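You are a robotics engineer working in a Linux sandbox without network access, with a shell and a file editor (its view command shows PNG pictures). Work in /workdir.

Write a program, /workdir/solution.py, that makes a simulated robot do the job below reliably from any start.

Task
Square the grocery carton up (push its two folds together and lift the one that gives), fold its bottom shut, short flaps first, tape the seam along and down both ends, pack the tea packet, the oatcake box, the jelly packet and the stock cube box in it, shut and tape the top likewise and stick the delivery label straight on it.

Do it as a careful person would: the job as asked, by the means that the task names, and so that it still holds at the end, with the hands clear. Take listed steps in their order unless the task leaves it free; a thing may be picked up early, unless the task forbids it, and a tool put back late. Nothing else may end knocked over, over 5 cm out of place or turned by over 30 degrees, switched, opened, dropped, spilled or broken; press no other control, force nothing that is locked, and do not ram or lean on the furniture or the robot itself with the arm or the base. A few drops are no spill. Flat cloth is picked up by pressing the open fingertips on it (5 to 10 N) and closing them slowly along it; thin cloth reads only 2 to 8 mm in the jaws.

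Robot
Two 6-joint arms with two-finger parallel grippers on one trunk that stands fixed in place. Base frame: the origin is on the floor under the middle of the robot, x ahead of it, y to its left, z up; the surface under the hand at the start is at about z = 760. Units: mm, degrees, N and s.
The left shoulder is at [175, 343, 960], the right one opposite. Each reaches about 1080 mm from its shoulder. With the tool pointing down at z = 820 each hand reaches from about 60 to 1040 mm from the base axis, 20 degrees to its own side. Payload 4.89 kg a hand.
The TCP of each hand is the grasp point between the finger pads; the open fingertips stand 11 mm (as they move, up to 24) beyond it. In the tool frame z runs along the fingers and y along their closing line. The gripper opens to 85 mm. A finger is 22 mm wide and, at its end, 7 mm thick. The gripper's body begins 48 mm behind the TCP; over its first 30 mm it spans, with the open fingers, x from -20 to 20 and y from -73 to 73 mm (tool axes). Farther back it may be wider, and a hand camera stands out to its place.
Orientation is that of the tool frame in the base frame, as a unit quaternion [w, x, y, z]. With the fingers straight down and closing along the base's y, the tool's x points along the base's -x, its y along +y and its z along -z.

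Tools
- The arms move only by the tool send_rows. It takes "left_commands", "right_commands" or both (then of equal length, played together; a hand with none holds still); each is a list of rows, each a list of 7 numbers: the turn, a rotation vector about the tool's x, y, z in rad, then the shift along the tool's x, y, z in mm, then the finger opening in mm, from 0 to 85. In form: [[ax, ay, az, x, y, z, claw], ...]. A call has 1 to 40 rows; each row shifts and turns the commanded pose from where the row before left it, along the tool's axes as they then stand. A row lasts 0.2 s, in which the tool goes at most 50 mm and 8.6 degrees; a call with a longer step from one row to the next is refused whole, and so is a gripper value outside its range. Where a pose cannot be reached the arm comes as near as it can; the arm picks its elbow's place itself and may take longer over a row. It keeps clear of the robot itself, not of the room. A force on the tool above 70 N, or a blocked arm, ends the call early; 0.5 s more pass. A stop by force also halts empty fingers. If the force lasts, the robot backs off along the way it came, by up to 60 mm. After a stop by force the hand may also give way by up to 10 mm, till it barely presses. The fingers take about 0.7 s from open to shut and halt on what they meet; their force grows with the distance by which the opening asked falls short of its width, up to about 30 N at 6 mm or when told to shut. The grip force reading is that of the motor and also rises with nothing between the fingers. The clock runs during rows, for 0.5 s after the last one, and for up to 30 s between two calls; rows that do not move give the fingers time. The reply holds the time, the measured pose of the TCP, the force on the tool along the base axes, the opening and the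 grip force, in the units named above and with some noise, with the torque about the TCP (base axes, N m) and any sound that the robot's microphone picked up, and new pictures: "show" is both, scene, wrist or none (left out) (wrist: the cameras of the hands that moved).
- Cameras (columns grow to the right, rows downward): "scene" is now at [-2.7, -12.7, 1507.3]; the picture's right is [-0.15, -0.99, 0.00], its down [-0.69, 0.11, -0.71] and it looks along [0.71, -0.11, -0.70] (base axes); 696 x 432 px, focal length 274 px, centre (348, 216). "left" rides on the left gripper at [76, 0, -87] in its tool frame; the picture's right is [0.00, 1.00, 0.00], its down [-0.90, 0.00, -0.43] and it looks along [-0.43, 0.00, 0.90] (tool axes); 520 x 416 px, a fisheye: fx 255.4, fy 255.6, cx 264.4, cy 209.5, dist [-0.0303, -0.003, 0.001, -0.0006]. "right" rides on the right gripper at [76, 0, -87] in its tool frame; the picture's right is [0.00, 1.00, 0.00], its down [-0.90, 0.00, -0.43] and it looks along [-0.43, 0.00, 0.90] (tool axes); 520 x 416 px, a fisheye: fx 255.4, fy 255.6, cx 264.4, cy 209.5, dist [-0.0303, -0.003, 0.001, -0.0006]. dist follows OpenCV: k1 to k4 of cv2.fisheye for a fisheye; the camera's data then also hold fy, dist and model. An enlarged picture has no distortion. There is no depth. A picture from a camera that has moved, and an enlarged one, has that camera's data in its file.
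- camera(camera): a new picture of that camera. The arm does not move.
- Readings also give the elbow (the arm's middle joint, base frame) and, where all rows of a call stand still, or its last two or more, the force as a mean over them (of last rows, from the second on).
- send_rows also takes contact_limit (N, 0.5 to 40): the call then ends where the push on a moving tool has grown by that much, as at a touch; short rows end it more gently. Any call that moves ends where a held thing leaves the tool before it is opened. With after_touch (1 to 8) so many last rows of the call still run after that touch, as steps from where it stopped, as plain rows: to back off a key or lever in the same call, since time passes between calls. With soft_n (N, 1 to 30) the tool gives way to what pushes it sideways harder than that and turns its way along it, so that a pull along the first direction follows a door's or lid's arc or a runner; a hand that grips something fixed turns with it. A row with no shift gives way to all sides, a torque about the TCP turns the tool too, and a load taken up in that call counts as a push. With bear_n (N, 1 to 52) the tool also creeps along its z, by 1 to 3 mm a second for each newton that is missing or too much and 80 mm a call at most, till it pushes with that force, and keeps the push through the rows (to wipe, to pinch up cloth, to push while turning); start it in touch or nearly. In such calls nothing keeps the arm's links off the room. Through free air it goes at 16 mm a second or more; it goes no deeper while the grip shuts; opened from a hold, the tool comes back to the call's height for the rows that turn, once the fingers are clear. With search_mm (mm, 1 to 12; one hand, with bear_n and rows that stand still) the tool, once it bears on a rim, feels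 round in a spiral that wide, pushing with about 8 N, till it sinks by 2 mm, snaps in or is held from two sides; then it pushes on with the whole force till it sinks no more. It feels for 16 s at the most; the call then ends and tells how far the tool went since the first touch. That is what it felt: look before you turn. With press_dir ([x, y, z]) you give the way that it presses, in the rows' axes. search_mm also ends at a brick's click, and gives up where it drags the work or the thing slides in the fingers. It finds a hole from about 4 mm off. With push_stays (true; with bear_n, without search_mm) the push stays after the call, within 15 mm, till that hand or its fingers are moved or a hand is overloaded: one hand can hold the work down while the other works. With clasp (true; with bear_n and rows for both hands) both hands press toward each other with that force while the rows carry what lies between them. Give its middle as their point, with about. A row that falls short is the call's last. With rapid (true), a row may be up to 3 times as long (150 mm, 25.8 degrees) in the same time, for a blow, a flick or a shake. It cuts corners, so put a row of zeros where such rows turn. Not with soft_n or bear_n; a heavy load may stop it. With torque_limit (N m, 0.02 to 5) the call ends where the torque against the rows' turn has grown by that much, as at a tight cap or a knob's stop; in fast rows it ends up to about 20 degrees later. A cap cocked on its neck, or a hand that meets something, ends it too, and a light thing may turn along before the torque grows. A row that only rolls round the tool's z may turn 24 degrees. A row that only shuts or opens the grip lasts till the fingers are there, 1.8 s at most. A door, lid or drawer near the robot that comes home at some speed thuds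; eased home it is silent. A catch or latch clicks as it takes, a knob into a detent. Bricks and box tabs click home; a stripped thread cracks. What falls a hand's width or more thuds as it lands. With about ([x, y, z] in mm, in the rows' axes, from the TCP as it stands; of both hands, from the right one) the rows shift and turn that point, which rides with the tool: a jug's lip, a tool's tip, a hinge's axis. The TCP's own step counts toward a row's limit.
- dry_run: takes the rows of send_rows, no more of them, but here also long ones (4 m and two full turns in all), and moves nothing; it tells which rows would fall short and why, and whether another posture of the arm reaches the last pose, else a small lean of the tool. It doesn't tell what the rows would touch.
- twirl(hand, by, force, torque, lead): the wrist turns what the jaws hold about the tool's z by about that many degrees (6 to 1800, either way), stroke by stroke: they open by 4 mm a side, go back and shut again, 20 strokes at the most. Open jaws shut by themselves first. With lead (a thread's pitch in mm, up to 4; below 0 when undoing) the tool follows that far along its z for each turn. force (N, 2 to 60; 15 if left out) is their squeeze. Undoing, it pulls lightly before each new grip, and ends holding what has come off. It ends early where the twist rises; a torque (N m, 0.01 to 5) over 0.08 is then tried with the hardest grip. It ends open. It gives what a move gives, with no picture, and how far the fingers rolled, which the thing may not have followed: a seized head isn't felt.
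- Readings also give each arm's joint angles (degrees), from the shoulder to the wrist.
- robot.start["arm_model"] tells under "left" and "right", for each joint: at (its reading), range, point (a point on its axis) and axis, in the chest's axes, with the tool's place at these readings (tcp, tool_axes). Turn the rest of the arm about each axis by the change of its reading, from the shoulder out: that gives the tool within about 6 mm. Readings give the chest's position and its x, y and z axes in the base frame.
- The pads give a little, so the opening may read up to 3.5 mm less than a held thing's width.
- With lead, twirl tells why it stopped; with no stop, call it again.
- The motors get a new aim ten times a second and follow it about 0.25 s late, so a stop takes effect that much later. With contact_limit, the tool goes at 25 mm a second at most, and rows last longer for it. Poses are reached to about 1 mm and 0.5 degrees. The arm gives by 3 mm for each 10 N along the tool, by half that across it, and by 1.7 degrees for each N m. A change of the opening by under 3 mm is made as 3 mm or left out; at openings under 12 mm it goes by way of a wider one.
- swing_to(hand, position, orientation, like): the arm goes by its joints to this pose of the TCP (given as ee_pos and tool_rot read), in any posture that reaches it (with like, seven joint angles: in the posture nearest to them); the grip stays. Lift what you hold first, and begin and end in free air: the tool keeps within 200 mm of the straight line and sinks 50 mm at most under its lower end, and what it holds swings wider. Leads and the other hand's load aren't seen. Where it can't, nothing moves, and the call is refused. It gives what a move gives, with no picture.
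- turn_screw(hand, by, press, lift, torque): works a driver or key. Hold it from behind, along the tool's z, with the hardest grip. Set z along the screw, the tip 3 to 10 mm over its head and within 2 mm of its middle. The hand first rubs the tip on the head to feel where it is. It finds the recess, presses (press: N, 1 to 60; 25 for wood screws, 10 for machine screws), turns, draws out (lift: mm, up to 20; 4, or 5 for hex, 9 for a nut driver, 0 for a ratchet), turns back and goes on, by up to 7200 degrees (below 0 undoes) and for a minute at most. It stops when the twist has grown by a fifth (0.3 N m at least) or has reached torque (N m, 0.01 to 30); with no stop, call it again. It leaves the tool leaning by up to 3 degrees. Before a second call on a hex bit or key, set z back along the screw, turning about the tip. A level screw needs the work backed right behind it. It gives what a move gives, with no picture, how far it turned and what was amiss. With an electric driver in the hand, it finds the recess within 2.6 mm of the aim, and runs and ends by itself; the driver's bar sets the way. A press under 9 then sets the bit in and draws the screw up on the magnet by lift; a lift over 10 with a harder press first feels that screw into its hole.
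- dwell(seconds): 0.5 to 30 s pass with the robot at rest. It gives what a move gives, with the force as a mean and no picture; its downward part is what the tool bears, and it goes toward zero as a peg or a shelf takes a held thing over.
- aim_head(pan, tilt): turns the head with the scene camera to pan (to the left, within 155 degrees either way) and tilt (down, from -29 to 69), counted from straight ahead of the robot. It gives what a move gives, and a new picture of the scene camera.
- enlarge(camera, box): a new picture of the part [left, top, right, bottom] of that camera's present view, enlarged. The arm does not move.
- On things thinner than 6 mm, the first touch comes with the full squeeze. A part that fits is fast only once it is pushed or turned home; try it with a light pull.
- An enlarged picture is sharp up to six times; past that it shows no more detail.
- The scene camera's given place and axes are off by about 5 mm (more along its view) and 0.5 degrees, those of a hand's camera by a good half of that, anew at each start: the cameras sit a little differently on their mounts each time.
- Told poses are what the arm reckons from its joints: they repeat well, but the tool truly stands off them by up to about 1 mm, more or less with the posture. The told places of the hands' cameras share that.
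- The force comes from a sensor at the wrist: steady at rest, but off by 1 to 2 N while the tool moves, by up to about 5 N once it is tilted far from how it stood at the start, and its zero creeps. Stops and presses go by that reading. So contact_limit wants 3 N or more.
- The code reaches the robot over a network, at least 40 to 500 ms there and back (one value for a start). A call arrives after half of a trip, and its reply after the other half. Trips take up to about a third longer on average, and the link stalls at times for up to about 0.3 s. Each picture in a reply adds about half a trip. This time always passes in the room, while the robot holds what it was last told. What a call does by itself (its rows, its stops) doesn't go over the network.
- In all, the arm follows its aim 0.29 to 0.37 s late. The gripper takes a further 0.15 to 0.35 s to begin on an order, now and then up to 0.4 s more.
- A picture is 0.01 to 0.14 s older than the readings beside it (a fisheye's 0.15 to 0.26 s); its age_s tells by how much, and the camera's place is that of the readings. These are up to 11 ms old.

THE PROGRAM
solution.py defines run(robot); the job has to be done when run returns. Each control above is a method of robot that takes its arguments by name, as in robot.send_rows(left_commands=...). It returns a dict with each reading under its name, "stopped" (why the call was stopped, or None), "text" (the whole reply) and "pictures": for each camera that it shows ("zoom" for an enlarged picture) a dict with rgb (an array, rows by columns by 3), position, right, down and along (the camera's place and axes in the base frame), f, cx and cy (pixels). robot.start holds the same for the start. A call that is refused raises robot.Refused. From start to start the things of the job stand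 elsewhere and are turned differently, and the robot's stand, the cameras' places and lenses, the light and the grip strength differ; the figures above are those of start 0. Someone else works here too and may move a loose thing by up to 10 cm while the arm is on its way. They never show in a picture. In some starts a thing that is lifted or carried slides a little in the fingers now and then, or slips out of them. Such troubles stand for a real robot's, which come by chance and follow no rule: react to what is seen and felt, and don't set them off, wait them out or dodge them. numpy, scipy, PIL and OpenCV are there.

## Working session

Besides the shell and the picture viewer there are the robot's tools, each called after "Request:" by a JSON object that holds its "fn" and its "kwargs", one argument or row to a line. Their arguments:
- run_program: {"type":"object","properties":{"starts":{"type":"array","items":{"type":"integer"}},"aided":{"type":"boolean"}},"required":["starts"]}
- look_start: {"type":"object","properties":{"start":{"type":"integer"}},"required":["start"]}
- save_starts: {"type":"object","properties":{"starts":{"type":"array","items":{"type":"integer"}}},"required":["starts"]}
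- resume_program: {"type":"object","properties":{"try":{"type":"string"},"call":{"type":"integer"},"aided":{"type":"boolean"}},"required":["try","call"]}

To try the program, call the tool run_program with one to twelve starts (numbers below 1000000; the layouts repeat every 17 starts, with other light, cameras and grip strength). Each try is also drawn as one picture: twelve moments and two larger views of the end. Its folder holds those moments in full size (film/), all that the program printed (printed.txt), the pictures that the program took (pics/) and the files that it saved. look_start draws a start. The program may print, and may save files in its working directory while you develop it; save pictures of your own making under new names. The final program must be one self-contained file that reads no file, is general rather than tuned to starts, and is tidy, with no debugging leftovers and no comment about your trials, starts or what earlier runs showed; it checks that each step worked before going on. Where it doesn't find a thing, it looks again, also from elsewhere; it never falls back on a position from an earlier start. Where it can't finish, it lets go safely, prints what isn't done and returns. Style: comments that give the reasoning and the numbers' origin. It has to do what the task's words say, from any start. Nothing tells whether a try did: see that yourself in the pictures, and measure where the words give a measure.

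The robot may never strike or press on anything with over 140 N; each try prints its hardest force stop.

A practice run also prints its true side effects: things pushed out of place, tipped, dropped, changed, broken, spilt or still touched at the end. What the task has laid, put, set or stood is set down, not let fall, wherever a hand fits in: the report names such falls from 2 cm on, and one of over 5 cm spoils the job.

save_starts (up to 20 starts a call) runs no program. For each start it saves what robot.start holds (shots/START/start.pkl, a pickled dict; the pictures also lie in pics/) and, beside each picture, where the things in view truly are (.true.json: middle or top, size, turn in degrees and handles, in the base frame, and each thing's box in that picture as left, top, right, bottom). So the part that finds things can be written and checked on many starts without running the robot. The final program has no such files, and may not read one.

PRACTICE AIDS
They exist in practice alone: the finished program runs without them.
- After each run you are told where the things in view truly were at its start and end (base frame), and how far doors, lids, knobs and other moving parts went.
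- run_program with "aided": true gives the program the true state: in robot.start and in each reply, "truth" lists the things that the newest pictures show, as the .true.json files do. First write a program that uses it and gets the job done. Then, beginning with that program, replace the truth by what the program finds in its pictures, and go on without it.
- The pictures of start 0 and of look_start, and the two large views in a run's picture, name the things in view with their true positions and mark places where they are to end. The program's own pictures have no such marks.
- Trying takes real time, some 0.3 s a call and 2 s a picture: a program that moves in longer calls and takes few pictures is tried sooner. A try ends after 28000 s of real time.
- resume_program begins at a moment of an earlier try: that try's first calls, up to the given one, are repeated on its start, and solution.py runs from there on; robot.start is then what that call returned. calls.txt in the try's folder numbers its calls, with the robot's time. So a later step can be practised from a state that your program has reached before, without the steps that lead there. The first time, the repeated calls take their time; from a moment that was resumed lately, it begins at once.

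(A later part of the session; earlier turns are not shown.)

```bash
cd /workdir/dev; sed -n 420,842p job.py
```

```text
            raise Trouble("the short flaps jammed")
        self.together([crease(a) for a in np.linspace(98, 35, 9)], step=12)
        self.together([[self.here(h, UP * 75 + SIDE[h] * c.U * 15) for h in HANDS]])
        left, right = shorts(35)
        self.travel(left=[shifted(left, UP * 60), left], right=[shifted(right, UP * 60), right])
        self.settle()
        if self.together([shorts(a) for a in np.linspace(35, 92, 20)], step=5, contact_limit=16):
            raise Trouble("the short flaps jammed")

        # At 56 degrees the far flap keeps the short ones down, and the right hand can still get out.
        self.move(left=[self.here("left", UP * 20), self.here("left", UP * 115 - c.U * 50)], step=20)
        self.travel(left=[shifted(pinch(0, 60, 36), UP * 30), pinch(0, 60, 36)])
        self.move(left=[pinch(0, 0, 36)], step=10)
        self.grip(left=0)
        if not self.pinches_board("left"):
            raise Trouble("the long flap is not between the fingers")
        self.move(left=[pinch(a) for a in range(0, 57, 4)])
        self.move(right=[self.here("right", UP * 20), self.here("right", UP * 120 + c.U * 20)], step=20)
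        press_down("right", 0)

        # The near flap now holds the short ones. The far one is let go where it rests, and then pressed shut as well.
        self.move(left=[pinch(a) for a in range(56, 24, -4)])
        self.grip(left=30)
        self.move(left=[pinch(27, 60, 30), shifted(pinch(27, 60, 30), UP * 70)], step=20)
        press_down("left", 24)
        self.state = end + " ajar"
        self.together([[long(h, a) for h in HANDS] for a in np.arange(90, 29, -10)], step=12)
        self.together([[self.here(h, UP * 60 + SIDE[h] * c.U * 80) for h in HANDS]])

    # ------------------------------------------------------------ taping

    def gun_pose(self, place, axes):
        """The right hand's pose that has the gun's roller at a place and its axes (nose, roll, side) so."""
        offset, tilt = self.gun_in_hand
        R = axes @ tilt.T
        return place - R @ offset, R, 0.0

    def measure_gun(self):
        """See how the gun sits in the fingers; gives where its hub seems to be."""
        photo, (p, R) = self.photo("right"), self.pose("right")
        # It can swing nose down by some 30 degrees, till its handle meets the palm. A fit finds it from 20 degrees off.
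        guesses = (R @ turn((0, 1, 0), -swung) @ GUN_TO_TOOL.T for swung in (20, 0, 40))
        seen = next(filter(None, (find_hub(photo, p + axes @ (HUB - GUN_GRIP), axes) for axes in guesses)), None)
        if seen is None:
            raise Trouble("the tape gun does not show in the hand")
        hub, tilt = seen[0], R.T @ seen[1]
        self.gun_in_hand = R.T @ (hub - p) - self.hub_error - tilt @ HUB, tilt
        return hub

    def take_gun(self):
        self.gun_astray = True
        gun = self.see("tape gun")
        axes = np.column_stack([gun.V, -gun.U, UP])
        place, R = gun.at(0, 0, GUN_HEIGHT) + axes @ (GUN_GRIP - HANDLE * (1, 1, 0)), axes @ GUN_TO_TOOL
        # The last joint's range ends just past 171 degrees. If that is too little, the closing fingers turn the gun the rest.
        R = turn(UP, max(0.0, self.joints("right", (place, R))[5] % 360 - 171)) @ R
        self.travel(right=[(place + UP * 170, R, 44), (place + UP * 45, R, 44)])
        self.settle(["right"])
        if self.move(right=[(place, R, 44)], step=5, contact_limit=8):
            raise Trouble("the fingers met the tape gun")
        self.grip(right=0)
        if not HANDLE_WIDTH - 4 < self.width("right") < HANDLE_WIDTH + 5:
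            raise Trouble("the tape gun's handle is not between the fingers")
        self.gun_in_hand, self.hub_error = (-GUN_TO_TOOL.T @ GUN_GRIP, GUN_TO_TOOL.T), np.zeros(3)
        # While the gun still lies on the table the hub's height is known, and shows the camera's error along its view.
        self.hub_error = R.T @ UP * (self.measure_gun()[2] - TABLE - GUN_HEIGHT - HUB[2])
        self.gun_rest = self.pose("right")[0] + R @ (self.gun_in_hand[0] - self.hub_error), R @ GUN_TO_TOOL.T
        self.take("right", "tape gun", 44)
        self.move(right=[self.here("right", UP * 30)], step=6)
        self.move(right=[self.here("right", UP * 270)], step=25)

    def gun_is_back(self):
        """Whether the gun was put back, or else shows hub up and well within the 50 mm and 30 degrees allowed of its place.

        Towards the feeder, where the knuckles may have only 6 mm to spare, its grip must not be off by more than 5.
        """
        if self.gun_astray:
            place = self.spots["tape gun"] = self.gun_place
            seen = self.look("right", place.at(0, 0, 330), 90).fit(tape_gun(), place, 60, 45)
            hub, grip = (place.local(seen.spot.at(0, v, 0)) - vec(0, v, 0) for v in (HUB[0] - HANDLE[0], GUN_GRIP[0] - HANDLE[0]))
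            self.gun_astray = not (seen.clear and abs(seen.spot.heading - place.heading) < 15 and np.linalg.norm(hub) < 35 and grip[0] < 5)
        return not self.gun_astray

    def grip_fallen_gun(self):
        """Find the gun however it lies, and grip it near the end of its handle. Gives that place and the gun's slope."""
        name = "fallen gun"
        self.scan("right", [name], 180)
        # From right above the handle's end, whose height isn't known, and with the picture's long side along the gun.
        rough, looks = self.spots[name], {name: (fallen_gun(), (0, 0, 400)), "standing gun": (standing_gun(), (0, 20, 440))}
        gun, (wide, end, lie), *_ = self.find(name, "right", looks, name, rough, rough.heading % 180 - 90)[1]
        # The gun will swing about the very fingertips, and would slip off if they were past the handle's lower edge. So
        # they aim at its middle, or just under, from above all of the gun. Plate up, the handle's end is on the table.
        slope, height, way = 0.0, 17 if lie == "plate up" else GUN_HEIGHT - 4, 160
        if lie == "standing":
            slope, height, way = STANDING, ROLLER - (HANDLE_END + GUN_STUB) * sin(STANDING) - HANDLE[1] * cos(STANDING), 70
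        gun = gun.moved(v=end + GUN_STUB * cos(slope))
        # Straight down suits any height of the handle; aslant, the hand gets past what stands beside it, or farther out.
        for lean in (0, gun.V * 0.6, BASE.V * 0.4, gun.U * 0.4, -gun.U * 0.4):
            along = unit(lean - UP)
            # 10 mm to spare on each side; seen aslant, part of the handle's 32 mm thickness adds to its width.
            opening = wide + 20 + 32 * abs(along @ gun.U)
            # The side that faces the camera will be laid on the table, so that has to be the steel plate.
            place, R = gun.at(0, 0, height) - along * (tip_reach(wide) + way), frame(along, gun.V if lie == "plate up" else -gun.V)
            if any(self.arm["right"].posture((place + along * by, R)) is None for by in (0, way)):
                continue
            roll = self.joints("right", (place, R))[5]
            R = turn(UP, roll - np.clip(roll, -171, 171)) @ R
            self.fly("right", (place, R, opening))
            if self.touch("right", along * way, 4, 5) is not None:
                # Back by more than the fingertips advance as they close.
                self.move(right=[self.here("right", -along * 6)])
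            self.grip(right=0)
            if HANDLE_WIDTH - 4 < self.width("right") < 2 * HANDLE_WIDTH:
                return gun, slope
            self.grip(right=opening)
            self.move(right=[(place, R)], step=15)
        raise Trouble("the tape gun's handle is not between the fingers")

    def fetch_gun(self):
        """Bring a gun that has slipped out of the fingers back to its place, hub up.

        Lifted by the end of its handle it swings down between the fingers, and can then be laid down on either side.
        """
        (gun, slope), radius = self.grip_fallen_gun(), -HANDLE_END - GUN_STUB
        # The roller's place: 10 mm farther from the feeder, and less the 15 mm by which the fingertips are ahead of the TCP.
        rest = self.gun_place.moved(-10, -HANDLE[0] - 15)

        def lay(angle, lift=0.0):
            """The handle's end on its arc about the roller's place, from upright at 0 degrees to lying at 90.

            The fingers point nearly level at first, which swings the nose over to the side away from the camera.
            """
            pitch = np.interp(angle, [45, 90], [80, 20])
            return (rest.at(0, -radius * sin(angle), GUN_HEIGHT + radius * cos(angle) + lift),
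                    rest.axes @ frame((0, sin(pitch), -cos(pitch)), (0, -1, -1)))

        self.carries["right"], self.taken["right"] = "fallen gun", (*lay(90), 56)
        # Up on an arc about the roller, so that it doesn't drag, and across with the nose above the feeder and the goods.
        # That high, the arm reaches 880 mm ahead with a lean of 20 degrees.
        arc = np.linspace(slope, max(45, slope + 5), 4)[1:]
        self.move(right=[self.here("right", radius * (gun.V * (cos(slope) - cos(a)) + UP * (sin(a) - sin(slope)))) for a in arc], step=15)
        # Friction keeps the nose sticking out by some 200 mm, so the hand turns round only that far from the carton. Before
        # that, it just keeps the last joint off its end: the swing of the arm takes up to 35 degrees of it.
        ((x, y, _), R), roll = self.aim["right"], self.now["right_joint angles"][-1]
        aside = rest.at(70, -150, 400)
        cameras = [turn(UP, roll - np.clip(roll, -most, most)) @ R[:, 0] for most in (160, 135)] + [-rest.V]
        high = [(place, frame((sin(20), 0, -cos(20)), camera))
                for place, camera in zip((vec(min(x, 880), y, aside[2]), aside, aside), cameras)]
        self.travel(right=[*high, lay(10, 60), lay(10)], step=25)
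        self.move(right=[lay(a) for a in range(10, 81, 5)], step=15)
        # Twice the gun's weight, so that the touch doesn't end where the table only begins to take it over.
        self.touch("right", -UP * 70, 9, 3)
        # The handle is half as thick again as it is wide, which shows a gun on edge. It balances so up to 24 degrees:
        # tip it by 45, away from the feeder. If that leaves it plate up, the next try turns it over.
        if self.width("right") > 1.25 * HANDLE_WIDTH:
            p, R, _ = self.here("right", UP * 20)
            self.move(right=[(p, R), (p, turn(rest.V, -45) @ R)], step=5, spin=4)
        del self.carries["right"]
        self.grip(right=56)
        self.move(right=[self.here("right", -self.aim["right"][1][:, 2] * 100)], step=15)

    def tape(self, end):
        """One strip: up the right end wall, along the seam and down the left wall, while the left hand holds the carton.

        Tape sticks from about 4 N on the roller. On a wall, 7 N is as much as the grip bears at the gun's lever.
        """
        if self.gun_astray:
            if not self.achieve(self.gun_is_back, self.fetch_gun):
                raise Trouble("the fallen tape gun could not be picked up")
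            # Fetching a gun that lay against the carton may have moved that.
            self.see_carton(self.state)
        self.slide_to(self.work, MIDDLE[end])
        c, top = self.carton, RIM[end] + BOARD / 2
        self.take_gun()

        def gun(u, h, tilt):
            """The roller over the seam's line; the nose points down at tilt 0, and to the right at 90."""
            nose = c.U * sin(tilt) - UP * cos(tilt)
            return self.gun_pose(c.at(u, 0, h), np.column_stack([nose, np.cross(nose, c.V), -c.V]))

        def hold(h):
            """One finger on each long flap, to both sides of the tape's track, near the left end."""
            return c.tip((-85, 0, h), (sin(25), 0, -cos(25)), (-1, 0, 0), TAPE + 18, (FINGER, 0))

        # The leaflet shows the tape about 50 mm down the ends; it reaches some 10 mm beyond the roller.
        # At a tilt of -33 the roll, which trails the roller, keeps off the wall and the wrist stays high above the table.
        wall, low, first = END + ROLLER, top - 47, -33
        self.travel(right=[gun(wall + 40, top + 90, first), gun(wall + 25, low, first)], step=30)
        # The flaps close at 12 N; the rest of the 20 N keeps the carton from sliding.
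        self.travel(left=[hold(top + 110), hold(top + 65)])
        self.tare("left")
        self.move(left=[hold(top - 6)] * 2, step=6)
        self.bear("left", -UP, 20)
        self.measure_gun()
        # The hand leans to make up for a gun that has turned; past 15 degrees it would meet the other arm at the last wall.
        if np.linalg.norm(turn_between(self.gun_in_hand[1], GUN_TO_TOOL.T)) > math.radians(15):
            raise Trouble("the tape gun has turned too far in the fingers")
        self.move(right=[gun(wall + 5, low, first)], step=4)
        self.tare("right")
        right = wall + 5 - self.bear("right", -c.U, 6.5, 22)
        right -= self.stroke("right", UP * (top - 3 - low), -c.U, 6.5, 20)

        # The long flaps end 5 mm short of the walls. A pressed roller would catch on that step, so it passes corners 4 mm clear.
        corner = [(ROLLER + np.interp(a, [0, 30], [0, 4]), a) for a in range(0, 91, 10)]
        self.move(right=[gun(right - ROLLER + r * cos(a), top + r * sin(a), first * (1 - a / 90)) for r, a in corner], step=4)
        last = LENGTH / 2 - 6
        self.move(right=[gun(last, top + ROLLER + 3, 0)], step=4)
        self.tare("right")
        deck = top + ROLLER + 3 - self.bear("right", -UP, 8, 18)
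        deck -= self.stroke("right", -c.U * (last - 10), -UP, 8, 60)

        # Nearly half the seam is taped and keeps the flaps shut, so the left hand can make way.
        self.state = end + " shut"
        self.move(left=[self.here("left", UP * 30), self.here("left", UP * 60 - c.U * 60)], step=15)
        away = shifted(home("left"), UP * 60)
        self.travel(left=[away])
        deck -= self.stroke("right", -c.U * (last + 10), -UP, 8, 70)

        # With the gun tilted over the left end, the left hand fits in on the far flap. Its 26 N hold the carton against the roller.
        self.move(right=[gun(-last, deck, t) for t in range(0, 53, 4)])
        aside = c.tip((-80, 58, top + 25), (0.8, -0.9, -1), UP, 0)
        wait = shifted(aside, c.V * 40 + UP * 60 - c.U * 120)
        self.travel(left=[wait, aside])
        self.tare("left")
        self.bear("left", -UP, 26, 40)
        corner = [gun(-END - (ROLLER + 4) * sin(a), top + (ROLLER + 4) * cos(a), 52 + a / 5) for a in range(10, 91, 10)]
        self.move(right=corner + [gun(-wall - 4, top - 6, 70)], step=4)
        self.tare("right")
        self.bear("right", c.U, 7, 22)
        self.stroke("right", -UP * (top - 6 - low), c.U, 7, 14)

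        # The tape parts on the blade once it is drawn out by 100 mm; aslant, so that the wrist keeps off the left arm.
        self.move(right=[gun(-wall - 20, low, 70), shifted(gun(-wall - 95, low + 10, 70), c.V * 70)], step=10)
        self.move(left=[self.here("left", UP * 25)], right=[shifted(gun(-wall - 50, low + 10, 70), c.V * 20)], step=10)
        self.travel(left=[wait, away])
        self.travel(right=[gun(-wall - 40, top + 60, 40), gun(0, top + 60, 0), gun(wall + 40, top + 90, first)])
        self.put_back("right")

    def is_taped(self, end):
        """Whether the flaps are shut and tape shows, every 2 mm, along the seam and down both end walls; a speck or two may not."""
        if self.see_carton(end + " ajar", end + " shut") != end + " shut":
            return False
        c, top = self.carton, RIM[end] + BOARD / 2
        bare = bare_stretch(self.plan.photo, c, [(u, top) for u in range(-116, 117, 2)])
        for hand in HANDS:
            photo = self.look(hand, c.at(SIDE[hand] * 250, 0, top + 160), c.heading).photo
            bare += bare_stretch(photo, c, [(SIDE[hand] * END, top - down) for down in range(8, 39, 2)])
        return bare < 4

    # ------------------------------------------------------------ packing

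    def floor_for(self, name):
        """The height that a good is to stand on: the two layers of bottom flaps, and what is already on its stack."""
        return 2 * BOARD + sum(GOODS[other][2] for other in self.packed if STACK[other] == STACK[name])

    def is_inside(self, spot):
        return bool(np.all(np.abs(self.carton.local(spot.at(0, 0, 0))[:2]) < (END, FLANK)))

    def in_carton(self, name, sizes, floor):
        """The good as the last look at the carton shows it in there, with these sizes and at this height, or None."""
        seen = self.plan.fit(packet(name, floor, sizes), self.carton, WIDTH / 2, 90)
        return seen if seen.bold and self.is_inside(seen.spot) else None

    def is_packed(self, name):
        """Whether the good shows on its stack, and was set down there and not dropped."""
        self.see_carton("top open")
        if not self.good_astray and self.in_carton(name, GOODS[name], self.floor_for(name)):
            self.packed.append(name)
        return name in self.packed

    def pick(self, name, good, sizes, floor):
        """Grip a good from above, across the narrower of its two level sizes, and lift it a little."""
        _, wide, high = sizes
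        room, start = ROOMY, floor + high + 25
        if self.is_inside(good):
            room, start = self.carton.at(0, 0, 0) - good.at(0, 0, 0), RIM["top"] + FLAP + 10
        way = math.copysign(1, good.U @ room)
        # The goods lie about 25 mm apart, so the fingers open by only 9 mm a side.
        self.fly("left", good.tip((GOOD_OFFSET * way, 0, start), -UP, (way, 0, 0), wide + 18))
        if self.touch("left", -UP * (start - floor - high + bite(high)), 8, 5) is not None:
            raise Trouble("the hand met something on its way down to the " + name)
        # 4 mm under its width holds a light box, and stays short of the full squeeze, which might spoil it.
        self.grip(left=wide - 4)
        if not wide - 2.8 < self.width("left") < wide + 4:
            raise Trouble("the %s is not between the fingers" % name)
        self.take("left", name, wide + 18)
        self.good_astray = True
        # At the tray's far end the arm is nearly stretched, so there the hand comes nearer as it rises.
        nearer = BASE.V * np.clip(good.x - self.work.x - 100, 0, 10)
        self.move(left=[self.here("left", UP * 15), self.here("left", UP * 45 - nearer)], step=10)

    def see_fallen_good(self, name):
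        """Where a good has come to rest, its sizes as it lies or stands there, and the height of what is under it."""
        long, wide, high = GOODS[name]
        lies = [(long, wide, high), (long, high, wide), (wide, high, long)]
        floors = {2 * BOARD, *map(self.floor_for, GOODS)}
        inside = [(seen, sizes, floor) for sizes in lies for floor in floors if (seen := self.in_carton(name, sizes, floor))]
        if inside:
            seen, sizes, floor = max(inside, key=lambda found: found[0].edges)
            return seen.spot, sizes, floor
        looks = {sizes: (packet(name, TRAY_FLOOR, sizes), (0, 0, 330)) for sizes in lies}
        # The search begins under the middle of the way that it was carried.
        midway = Spot((self.work.x + self.spots[name].x) / 2, self.spare.y - 50, 0)
        sizes, seen = self.find(name, "left", looks, lies[0], midway, 90)
        return seen.spot, sizes, TRAY_FLOOR

    def fetch_good(self, name):
        """Get a good that has slipped out of the fingers to lie flat and well clear of the carton again."""
        good, sizes, floor = self.see_fallen_good(name)
        # The knuckles need 80 mm beside the carton; a slide of under 12 mm would be left out.
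        lack = self.carton.local(good.at(0, 0, 0))[0] + END + 80 + 12
        if sizes == GOODS[name] and lack <= 12:
            self.spots[name] = good
            return
        if lack > 12 and not self.is_inside(good):
            # Held near its rim, so that the left hand stays above the good.
            self.slide_to(self.carton.moved(u=lack), RIM["top"] - 22)
        self.pick(name, good, sizes, floor)

        # One that stands is tipped by 50 degrees on its lower edge: it balances up to 39. It comes to lie as at first,
        # with the hand leaning over the tray's near rim, or its left one if the good stood on end.
        long, wide, high = sizes
        tilt, edge = (0, -wide / 2) if sizes == GOODS[name] else (50, high / 2 - 5)
        spot = self.spare.moved(by=-90 if high > long else 0)
        way, up, across = math.copysign(1, spot.U @ ROOMY), vec(0, -sin(tilt), cos(tilt)), vec(0, cos(tilt), sin(tilt))
        tips = vec(GOOD_OFFSET * way, edge, TRAY_FLOOR + 22) + across * wide / 2 + up * (high - bite(high))
        self.fly("left", (*spot.tip(tips, -up, (way, 0, 0), wide + 18)[:2], wide - 4))
        self.touch("left", -UP * 30, 5)
        del self.carries["left"]
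        self.grip(left=wide + 12)
        self.move(left=[self.here("left", spot.axes @ up * 50), self.here("left", spot.axes @ up * 50 + UP * 80)], step=8)
        self.spots[name] = self.spare

    def pack(self, name):
        if self.good_astray:
            self.fetch_good(name)
        # Off its place, the carton's right stack may be beyond the left arm's reach.
        self.slide_to(self.near, MIDDLE["top"])
        c, (long, wide, high), u = self.carton, GOODS[name], STACK[name]
        good, inward = self.see(name), -np.sign(u)
        self.pick(name, good, GOODS[name], TRAY_FLOOR)

        # Across so high that it clears the flaps even if it swings down in the fingers, and down by feel till it stands.
        hang = math.hypot(long / 2 + GOOD_OFFSET, high)
        over = c.tip((u + GOOD_OFFSET * inward, 0, RIM["top"] + FLAP + 5 + hang), -UP, (inward, 0, 0), wide - 4)
        risen = vec(min(good.x, self.work.x), good.y, over[0][2]), self.aim["left"][1]
        self.travel(left=[risen, over], step=30)
        down = over[0][2] - tip_reach(wide) - (TABLE + self.floor_for(name) + high - bite(high))
        went = self.touch("left", -UP * (down + 12), 4, 5)
        # It may have slid a little in the fingers, but not by half the height of the lowest good.
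        if went is None or went < down - 14:
            raise Trouble("the %s did not go down into the carton" % name)
        del self.carries["left"]
        self.good_astray = False
        self.grip(left=wide + 12)
        self.move(left=[over[:2]], step=25)

    # ------------------------------------------------------------ labelling

    def is_labelled(self):
        self.see_carton("top shut")
        return self.plan.fit(label(RIM["top"] + BOARD), self.carton.moved(v=LABEL_AT, by=90), 60, 30).clear

    def stick_label(self):
        """Peel the label off by the end that overhangs the feeder, lay it free end first, and wipe it down."""
        c, top, half = self.carton, RIM["top"] + BOARD / 2, LABEL[1] / 2
        sheet = self.see("label")

        def pinch(v, h=0.0):
            """As near to level as the wrist gets over the table, and open just enough for the lower finger to pass under."""
            return *sheet.tip((0, v - half, FEEDER + h), (0, sin(74), -cos(74)), (1, 0, 0), 0)[:2], 24

        def hold(at, u, h, pitch, opening=0.0):
            """The label trails to the left; u is where its middle would lie. The fingers point `pitch` from straight down."""
            return at.tip((u + half - LABEL_PINCH - 2, LABEL_AT, top + h), (-sin(pitch), 0, -cos(pitch)), (0, 1, 0), opening)

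        def wipe(u, h):
            """Two fingertips, each a sixth of the label's width in from a long edge."""
            return c.tip((u, LABEL_AT, top + h), (sin(20), 0, -cos(20)), (-1, 0, 0), 44, (FINGER, 0))

        self.travel(right=[pinch(-53, 120), pinch(-18, 8)])
        self.settle(["right"])
        if self.move(right=[pinch(-10), pinch(LABEL_PINCH)], step=4, contact_limit=6):
            raise Trouble("the fingers met the label feeder")
        self.grip(right=0)
        self.take("right", "label", 24)
        self.move(right=[self.here("right", UP * 30)], step=2)
        self.move(right=[self.here("right", UP * 40 - sheet.V * 10)], step=4)

        # Paper doesn't show in the finger opening, so the left camera tells whether and how it hangs in the fingers:
        # at a height where its sagging end is clear of the carton, and 20 mm farther in, where there is brown all round it.
        over, hanging = c.moved(v=20), c.moved(-8, LABEL_AT + 20, 90)
        self.travel(right=[self.here("right", UP * 140), hold(c, 23, 170, 70), hold(over, -5, 75, 70)], step=30)
        plan = self.look("left", hanging.at(0, 0, top + 75 + 260), c.heading)
        seen = plan.fit(label(top + 79, [(90 - 70, sag) for sag in range(6, 36, 2)]), hanging, 30, 15)
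        if not seen.clear:
            del self.carries["right"]
            raise Trouble("the label is not in the fingers")
        # The frame in which the same hold puts the label straight and in its place.
        at = c.moved(-8, LABEL_AT, 90).moved(*seen.spot.local(over.at(0, 0, 0))[:2], c.heading - seen.spot.heading)
        self.travel(left=[wipe(-120, 220)])
        self.move(right=[hold(at, -5, 75, 70)] * 2, step=3)
        # As the label flattens on the way down it takes 5 mm more length. The hand steepens to keep its knuckles off the carton.
        self.move(right=[hold(at, *way) for way in ((-5, 56, 70), (-3, 45, 68), (-1, 35, 65), (0, 25, 61), (0, 16, 57))], step=3)

        # The left hand presses the laid end on, so that the label stays as the sticky end comes off the right finger.
        self.travel(left=[wipe(-40, 100), wipe(-35, 8)])
        self.tare("left")
        self.bear("left", -UP, 8, 22)
        del self.carries["right"]
        self.move(right=[hold(at, 0, 20, 57, 14)] * 5)
        self.move(right=[hold(at, 53, 36, 57, 14)], step=4)

        # Wiping would drag the carton along, so the right hand holds it by the far flap. Out to each end of the label in turn.
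        steady = c.tip((95, 45, top + 8), (-sin(35), 0, -cos(35)), (1, 0, 0), 30, (FINGER, 0))
        self.travel(right=[hold(at, 90, 80, 57, 14), shifted(steady, UP * 50), steady])
        self.tare("right")
        self.bear("right", -UP, 20, 30)
        self.stroke("left", c.U * (half + 30), -UP, 8, 32)
        self.move(left=[self.here("left", UP * 15), wipe(-25, 12), wipe(-25, 5)], step=10)
        self.bear("left", -UP, 8, 22)
        self.stroke("left", -c.U * (half - 29), -UP, 8, 32)
        self.together([[self.here(h, UP * 25) for h in HANDS]], step=8)
```

```bash
cd /workdir/dev; cat x10.py; cat dbg.py
```

```text
def run(robot):
    c = Counted(robot); g = Dev(c); c.job = g
    g.rest(*HANDS); g.scan('right', ['tape gun']); g.calibrate('tape gun'); g.gun_place = g.spots['tape gun']
    w = Spot(g.gun_place.x + 35 if g.gun_place.x < 700 else 742, -40, 30); top = RIM['bottom']
    def gun(u, h, tilt):
        nose = w.U * sin(tilt) - UP * cos(tilt)
        return g.gun_pose(w.at(u, 0, h), np.column_stack([nose, np.cross(nose, w.V), -w.V]))
    def m(what): log('PRINT', what, 'grip', g.now['right_grip_force'], 'w', g.width('right'), 'M', g.now['right_moment']); g.measure_gun()
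    for k in range(4):
        try:
            g.take_gun()
            if k % 2 == 0: m('lifted')
            g.travel(right=[gun(END + 52, top + 90, -33), gun(END + 37, top - 47, -33)], step=30); m('at wall')
            g.travel(right=[gun(END + 52, top + 90, -33)])
            g.put_back('right')
        except Trouble as t:
            log('PRINT', t); g.withdraw(); g.achieve(g.gun_is_back, g.fetch_gun)


import json, pickle, os, sys, time
np.set_printoptions(precision=1, suppress=True, linewidth=250)
Spot.__repr__ = lambda s: '(%.1f, %.1f, %.1f deg)' % (s.x, s.y, s.heading)
def log(*a):
    with open('log.txt', 'a') as f: f.write(' '.join(str(x) for x in a) + '\n')
def fmt(v): return ','.join('%.1f' % x for x in v)
def truth(r): return {t['name'].replace('grocery carton ', ''): t for t in r.get('truth', [])}
def tr(r):
    T = truth(r); out = []
    for n in sorted(T):
        t = T[n]
        if 'now' in t: out.append('%s=%.0f' % (''.join(w[0] for w in n.split()), t['now']))
        elif n == 'inside': out.append('in %s y%s' % (t.get('top'), t.get('yaw')))
    return ' '.join(out)
def caller():
    f = sys._getframe(2); names = []
    while f:
        n = f.f_code.co_name
        if n not in ('send', 'move', 'call', 'together', 'travel', '<lambda>', 'run', 'photo', 'run_steps', 'fly', 'achieve', 'look', 'find') and f.f_globals is globals(): names.append('%s:%d' % (n, f.f_lineno))
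        f = f.f_back
    return '<'.join(names[:2])
class Counted:
    def __init__(s, robot, n=0): s._r = robot; s.n = n; s.start = robot.start; s.Refused = robot.Refused; s.job = None; s.peek = None; s.box = (270, 120, 420, 240); s.known = {}
    def __getattr__(s, name):
        f = getattr(s._r, name)
        def call(**kw):
            s.n += 1; r = f(**kw); g = s.job; who = caller()
            line = '%d t%.0f %s' % (s.n, r.get('t', 0), who)
            if r.get('pictures'): s.last = r
            if name == 'send_rows':
                for h in HANDS:
                    F = np.array(r[h + '_ft_force'])
                    if h + '_commands' in kw or np.linalg.norm(F) > 6.5:
                        p = np.array(r[h + '_ee_pos']); e = p - g.aim[h][0]
                        line += ' |%s %s' % (h[0], ','.join('%.0f' % x for x in p)) + (' e' + fmt(e) if np.abs(e).max() > 1.5 else '') + ' F' + fmt(F) + ' w%.0f' % r[h + '_width']
            else:
                line += ' ' + name + ' ' + tr(r)
                for k, t in truth(r).items():
                    if 'size' in t and 'centre' in t:
                        v = np.array([*t['centre'], t['yaw'], t.get('tilt', 0)])
                        if k in s.known and np.abs(v - s.known[k]).max() > 3 and max(v[2], s.known[k][2]) < (850 if 'gun' in k else 9999): line += '\n    MOVED %s %s -> %s' % (k, fmt(s.known[k]), fmt(v))
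                        s.known[k] = v
                for k, p in r['pictures'].items():
                    pickle.dump(dict(pic=p, truth=truth(r), who=who, now={k: v for k, v in g.now.items() if k not in ('pictures', 'truth')}, state=snapshot(g)), open('pic_%03d.pkl' % s.n, 'wb'))
            odd = [l.replace('the force on the tool changed by as much as was asked', 'TOUCH').split('; the commanded')[0][:160] for l in r['text'].splitlines() if not l.startswith(('t:', 'left_', 'right_', 'chest', 'head pan', 'left joints', 'right joints'))]
            log(line, *(odd if name == 'send_rows' else []))
            if name == 'send_rows' and s.peek and s.peek(who):
                s.n += 1; q = s._r.enlarge(camera='scene', box=list(s.box)); log('   ', s.n, 'peek', tr(q))
            return r
        return call
def snapshot(g):
    def enc(v):
        if isinstance(v, Spot): return ('Spot', v.x, v.y, v.heading)
        if isinstance(v, dict): return {k: enc(x) for k, x in v.items()}
        return v
    return {k: enc(v) for k, v in g.__dict__.items() if k not in ('robot', 'now', 'arm', 'plan', 'move')}
def restore(g, s):
    def dec(v):
        if isinstance(v, tuple) and len(v) == 4 and isinstance(v[0], str) and v[0] == 'Spot': return Spot(*v[1:])
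        if isinstance(v, dict): return {k: dec(x) for k, x in v.items()}
        return v
    g.__dict__.update({k: dec(v) for k, v in s.items()})
def shot(g, box=(250, 110, 430, 250)):
    try: return g.robot.enlarge(camera='scene', box=list(box))
    except Exception as e: log('no shot', e)
def wrap(a, about=0.0, period=180.0): return (a - about + period / 2) % period - period / 2 + about
def box_truth(T):
    for k in ('top flap', 'bottom flap', 'wall'):
        if 'left ' + k in T and 'right ' + k in T:
            key = 'centre' if k == 'wall' else 'pivot'
            a, b = np.array(T['left ' + k][key]), np.array(T['right ' + k][key]); d = a - b
            return Spot(*((a + b) / 2)[:2], wrap(math.degrees(math.atan2(d[1], d[0])) - 90))
    for k in ('top flap', 'bottom flap'):
        if 'front ' + k in T and 'back ' + k in T:
            a, b = np.array(T['front ' + k]['pivot']), np.array(T['back ' + k]['pivot']); d = a - b
            return Spot(*((a + b) / 2)[:2], wrap(math.degrees(math.atan2(d[1], d[0]))))
    i = T['inside']; return Spot(*i['top'][:2], wrap(i['yaw'] + 90))
def tube_truth(T):
    i = T['inside']; return Spot(*i['top'][:2], wrap(i['yaw'] + 90)).moved(v=44.3), (T['left wall']['now'] if 'left wall' in T else 180 - T['back wall']['now'])
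def true_spot(T, name, state):
    if name == 'carton': return tube_truth(T)[0] if state in ('flat', 'skewed', 'square') else box_truth(T)
    if name == 'fallen gun': t = T['red tape gun']; return Spot(*t['handles'][0][:2], t['yaw']).moved(u=-1, v=-58)
    if name == 'tape gun': t = T['red tape gun']; return Spot(*t['handles'][0][:2], t['yaw']).moved(u=-1, v=6)
    t = T['delivery label' if name == 'label' else name]; return Spot(*t['centre'][:2], t['yaw'] + 90)
_fit = Plan.fit
def fit_logged(s, parts, guess, reach, swing):
    t0 = time.time(); r = _fit(s, parts, guess, reach, swing)
    name = [k for k, v in {**CARTON, **THINGS}.items() if v[0] is parts] or [sys._getframe(1).f_code.co_name]
    log('    fit', name[0], r.spot, [x if isinstance(x, (tuple, str)) else float(x) for x in r.shapes], 'q %.2f %.2f' % r[2:], '%.1fs' % (time.time() - t0)); return r
Plan.fit = fit_logged
_bare = bare_stretch
def bare_stretch(photo, carton, track):
    rgb, _ = photo.sample(np.array([[carton.at(u, v * s, h) for v in (8, 12, 16, 36, 40, 44) for s in (-1, 1)] for u, h in track]))
    tape, board = (part.sum(1)[:, 1] / part.sum(1)[:, 0] for part in np.split(rgb, 2, axis=1))
    n = _bare(photo, carton, track); log('    bare', n, np.percentile(100 * tape / board, [0, 50, 90, 100]).round()); return n
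def print(*a): log('PRINT', *a)
class Dev(Job):
    def find(s, name, *a):
        state, seen = super().find(name, *a)
        try: t = true_spot(truth(s.robot.last), name, state); log('   SEEN', name, state, 'err', fmt(t.local(seen.spot.at(0, 0, 0))[:2]), '%.1f' % wrap(seen.spot.heading - t.heading))
        except KeyError: log('   SEEN', name, state)
        return state, seen
    def calibrate(s, name):
        super().calibrate(name); log('   OFFSET', s.offset[THINGS[name][1]])
    def measure_gun(s):
        hub = super().measure_gun(); o, t = s.gun_in_hand; T = truth(s.robot.last); p, R = s.pose('right')
        log('   GUN turn %.1f grip' % math.degrees(math.atan2(t[2, 0], t[0, 0])), -t.T @ o, 'err', s.hub_error, 'true handle', 'red tape gun' in T and t.T @ (R.T @ (np.array(T['red tape gun']['handles'][0]) - p) - o)); return hub
def run_steps(robot, source=None, first=0, last=99, cls=None, peek=None):
    c = Counted(robot); c.peek = peek and (lambda who: re.search(peek, who))
    if source:
        s = pickle.load(open('/workdir/runs/%s/ck_%d.pkl' % (source, first), 'rb'))
        c.start = {**s['start'], **robot.start}; c.n = s['n']
    g = (cls or Dev)(c); c.job = g
    if source: restore(g, s['state'])
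    for i, (name, done, work) in enumerate(g.steps()):
        if i < first: continue
        pickle.dump(dict(n=c.n, state=snapshot(g), start={k: c.start[k] for k in ('arm_model', 'chest position')}), open('ck_%d.pkl' % i, 'wb'))
        log('==== STEP', i, name, 'from call', c.n, 'real %.0f' % (time.time() % 100000))
        if i > last: return g
        try:
            if not g.achieve(done, work): log('GAVE UP', name); return g
        except Exception as e:
            import traceback; log(traceback.format_exc(limit=-4)); shot(g); return g
    g.withdraw(); log('ALL DONE', 'real %.0f' % (time.time() % 100000))
    return g
def mid(robot, source, step, n):
    c = Counted(robot); s = pickle.load(open('/workdir/runs/%s/ck_%d.pkl' % (source, step), 'rb'))
    c.start = {**s['start'], **robot.start}; c.n = n
    g = Dev(c); c.job = g; restore(g, s['state']); g.settle(); g.opening = {h: g.width(h) for h in HANDS}
    return g
```

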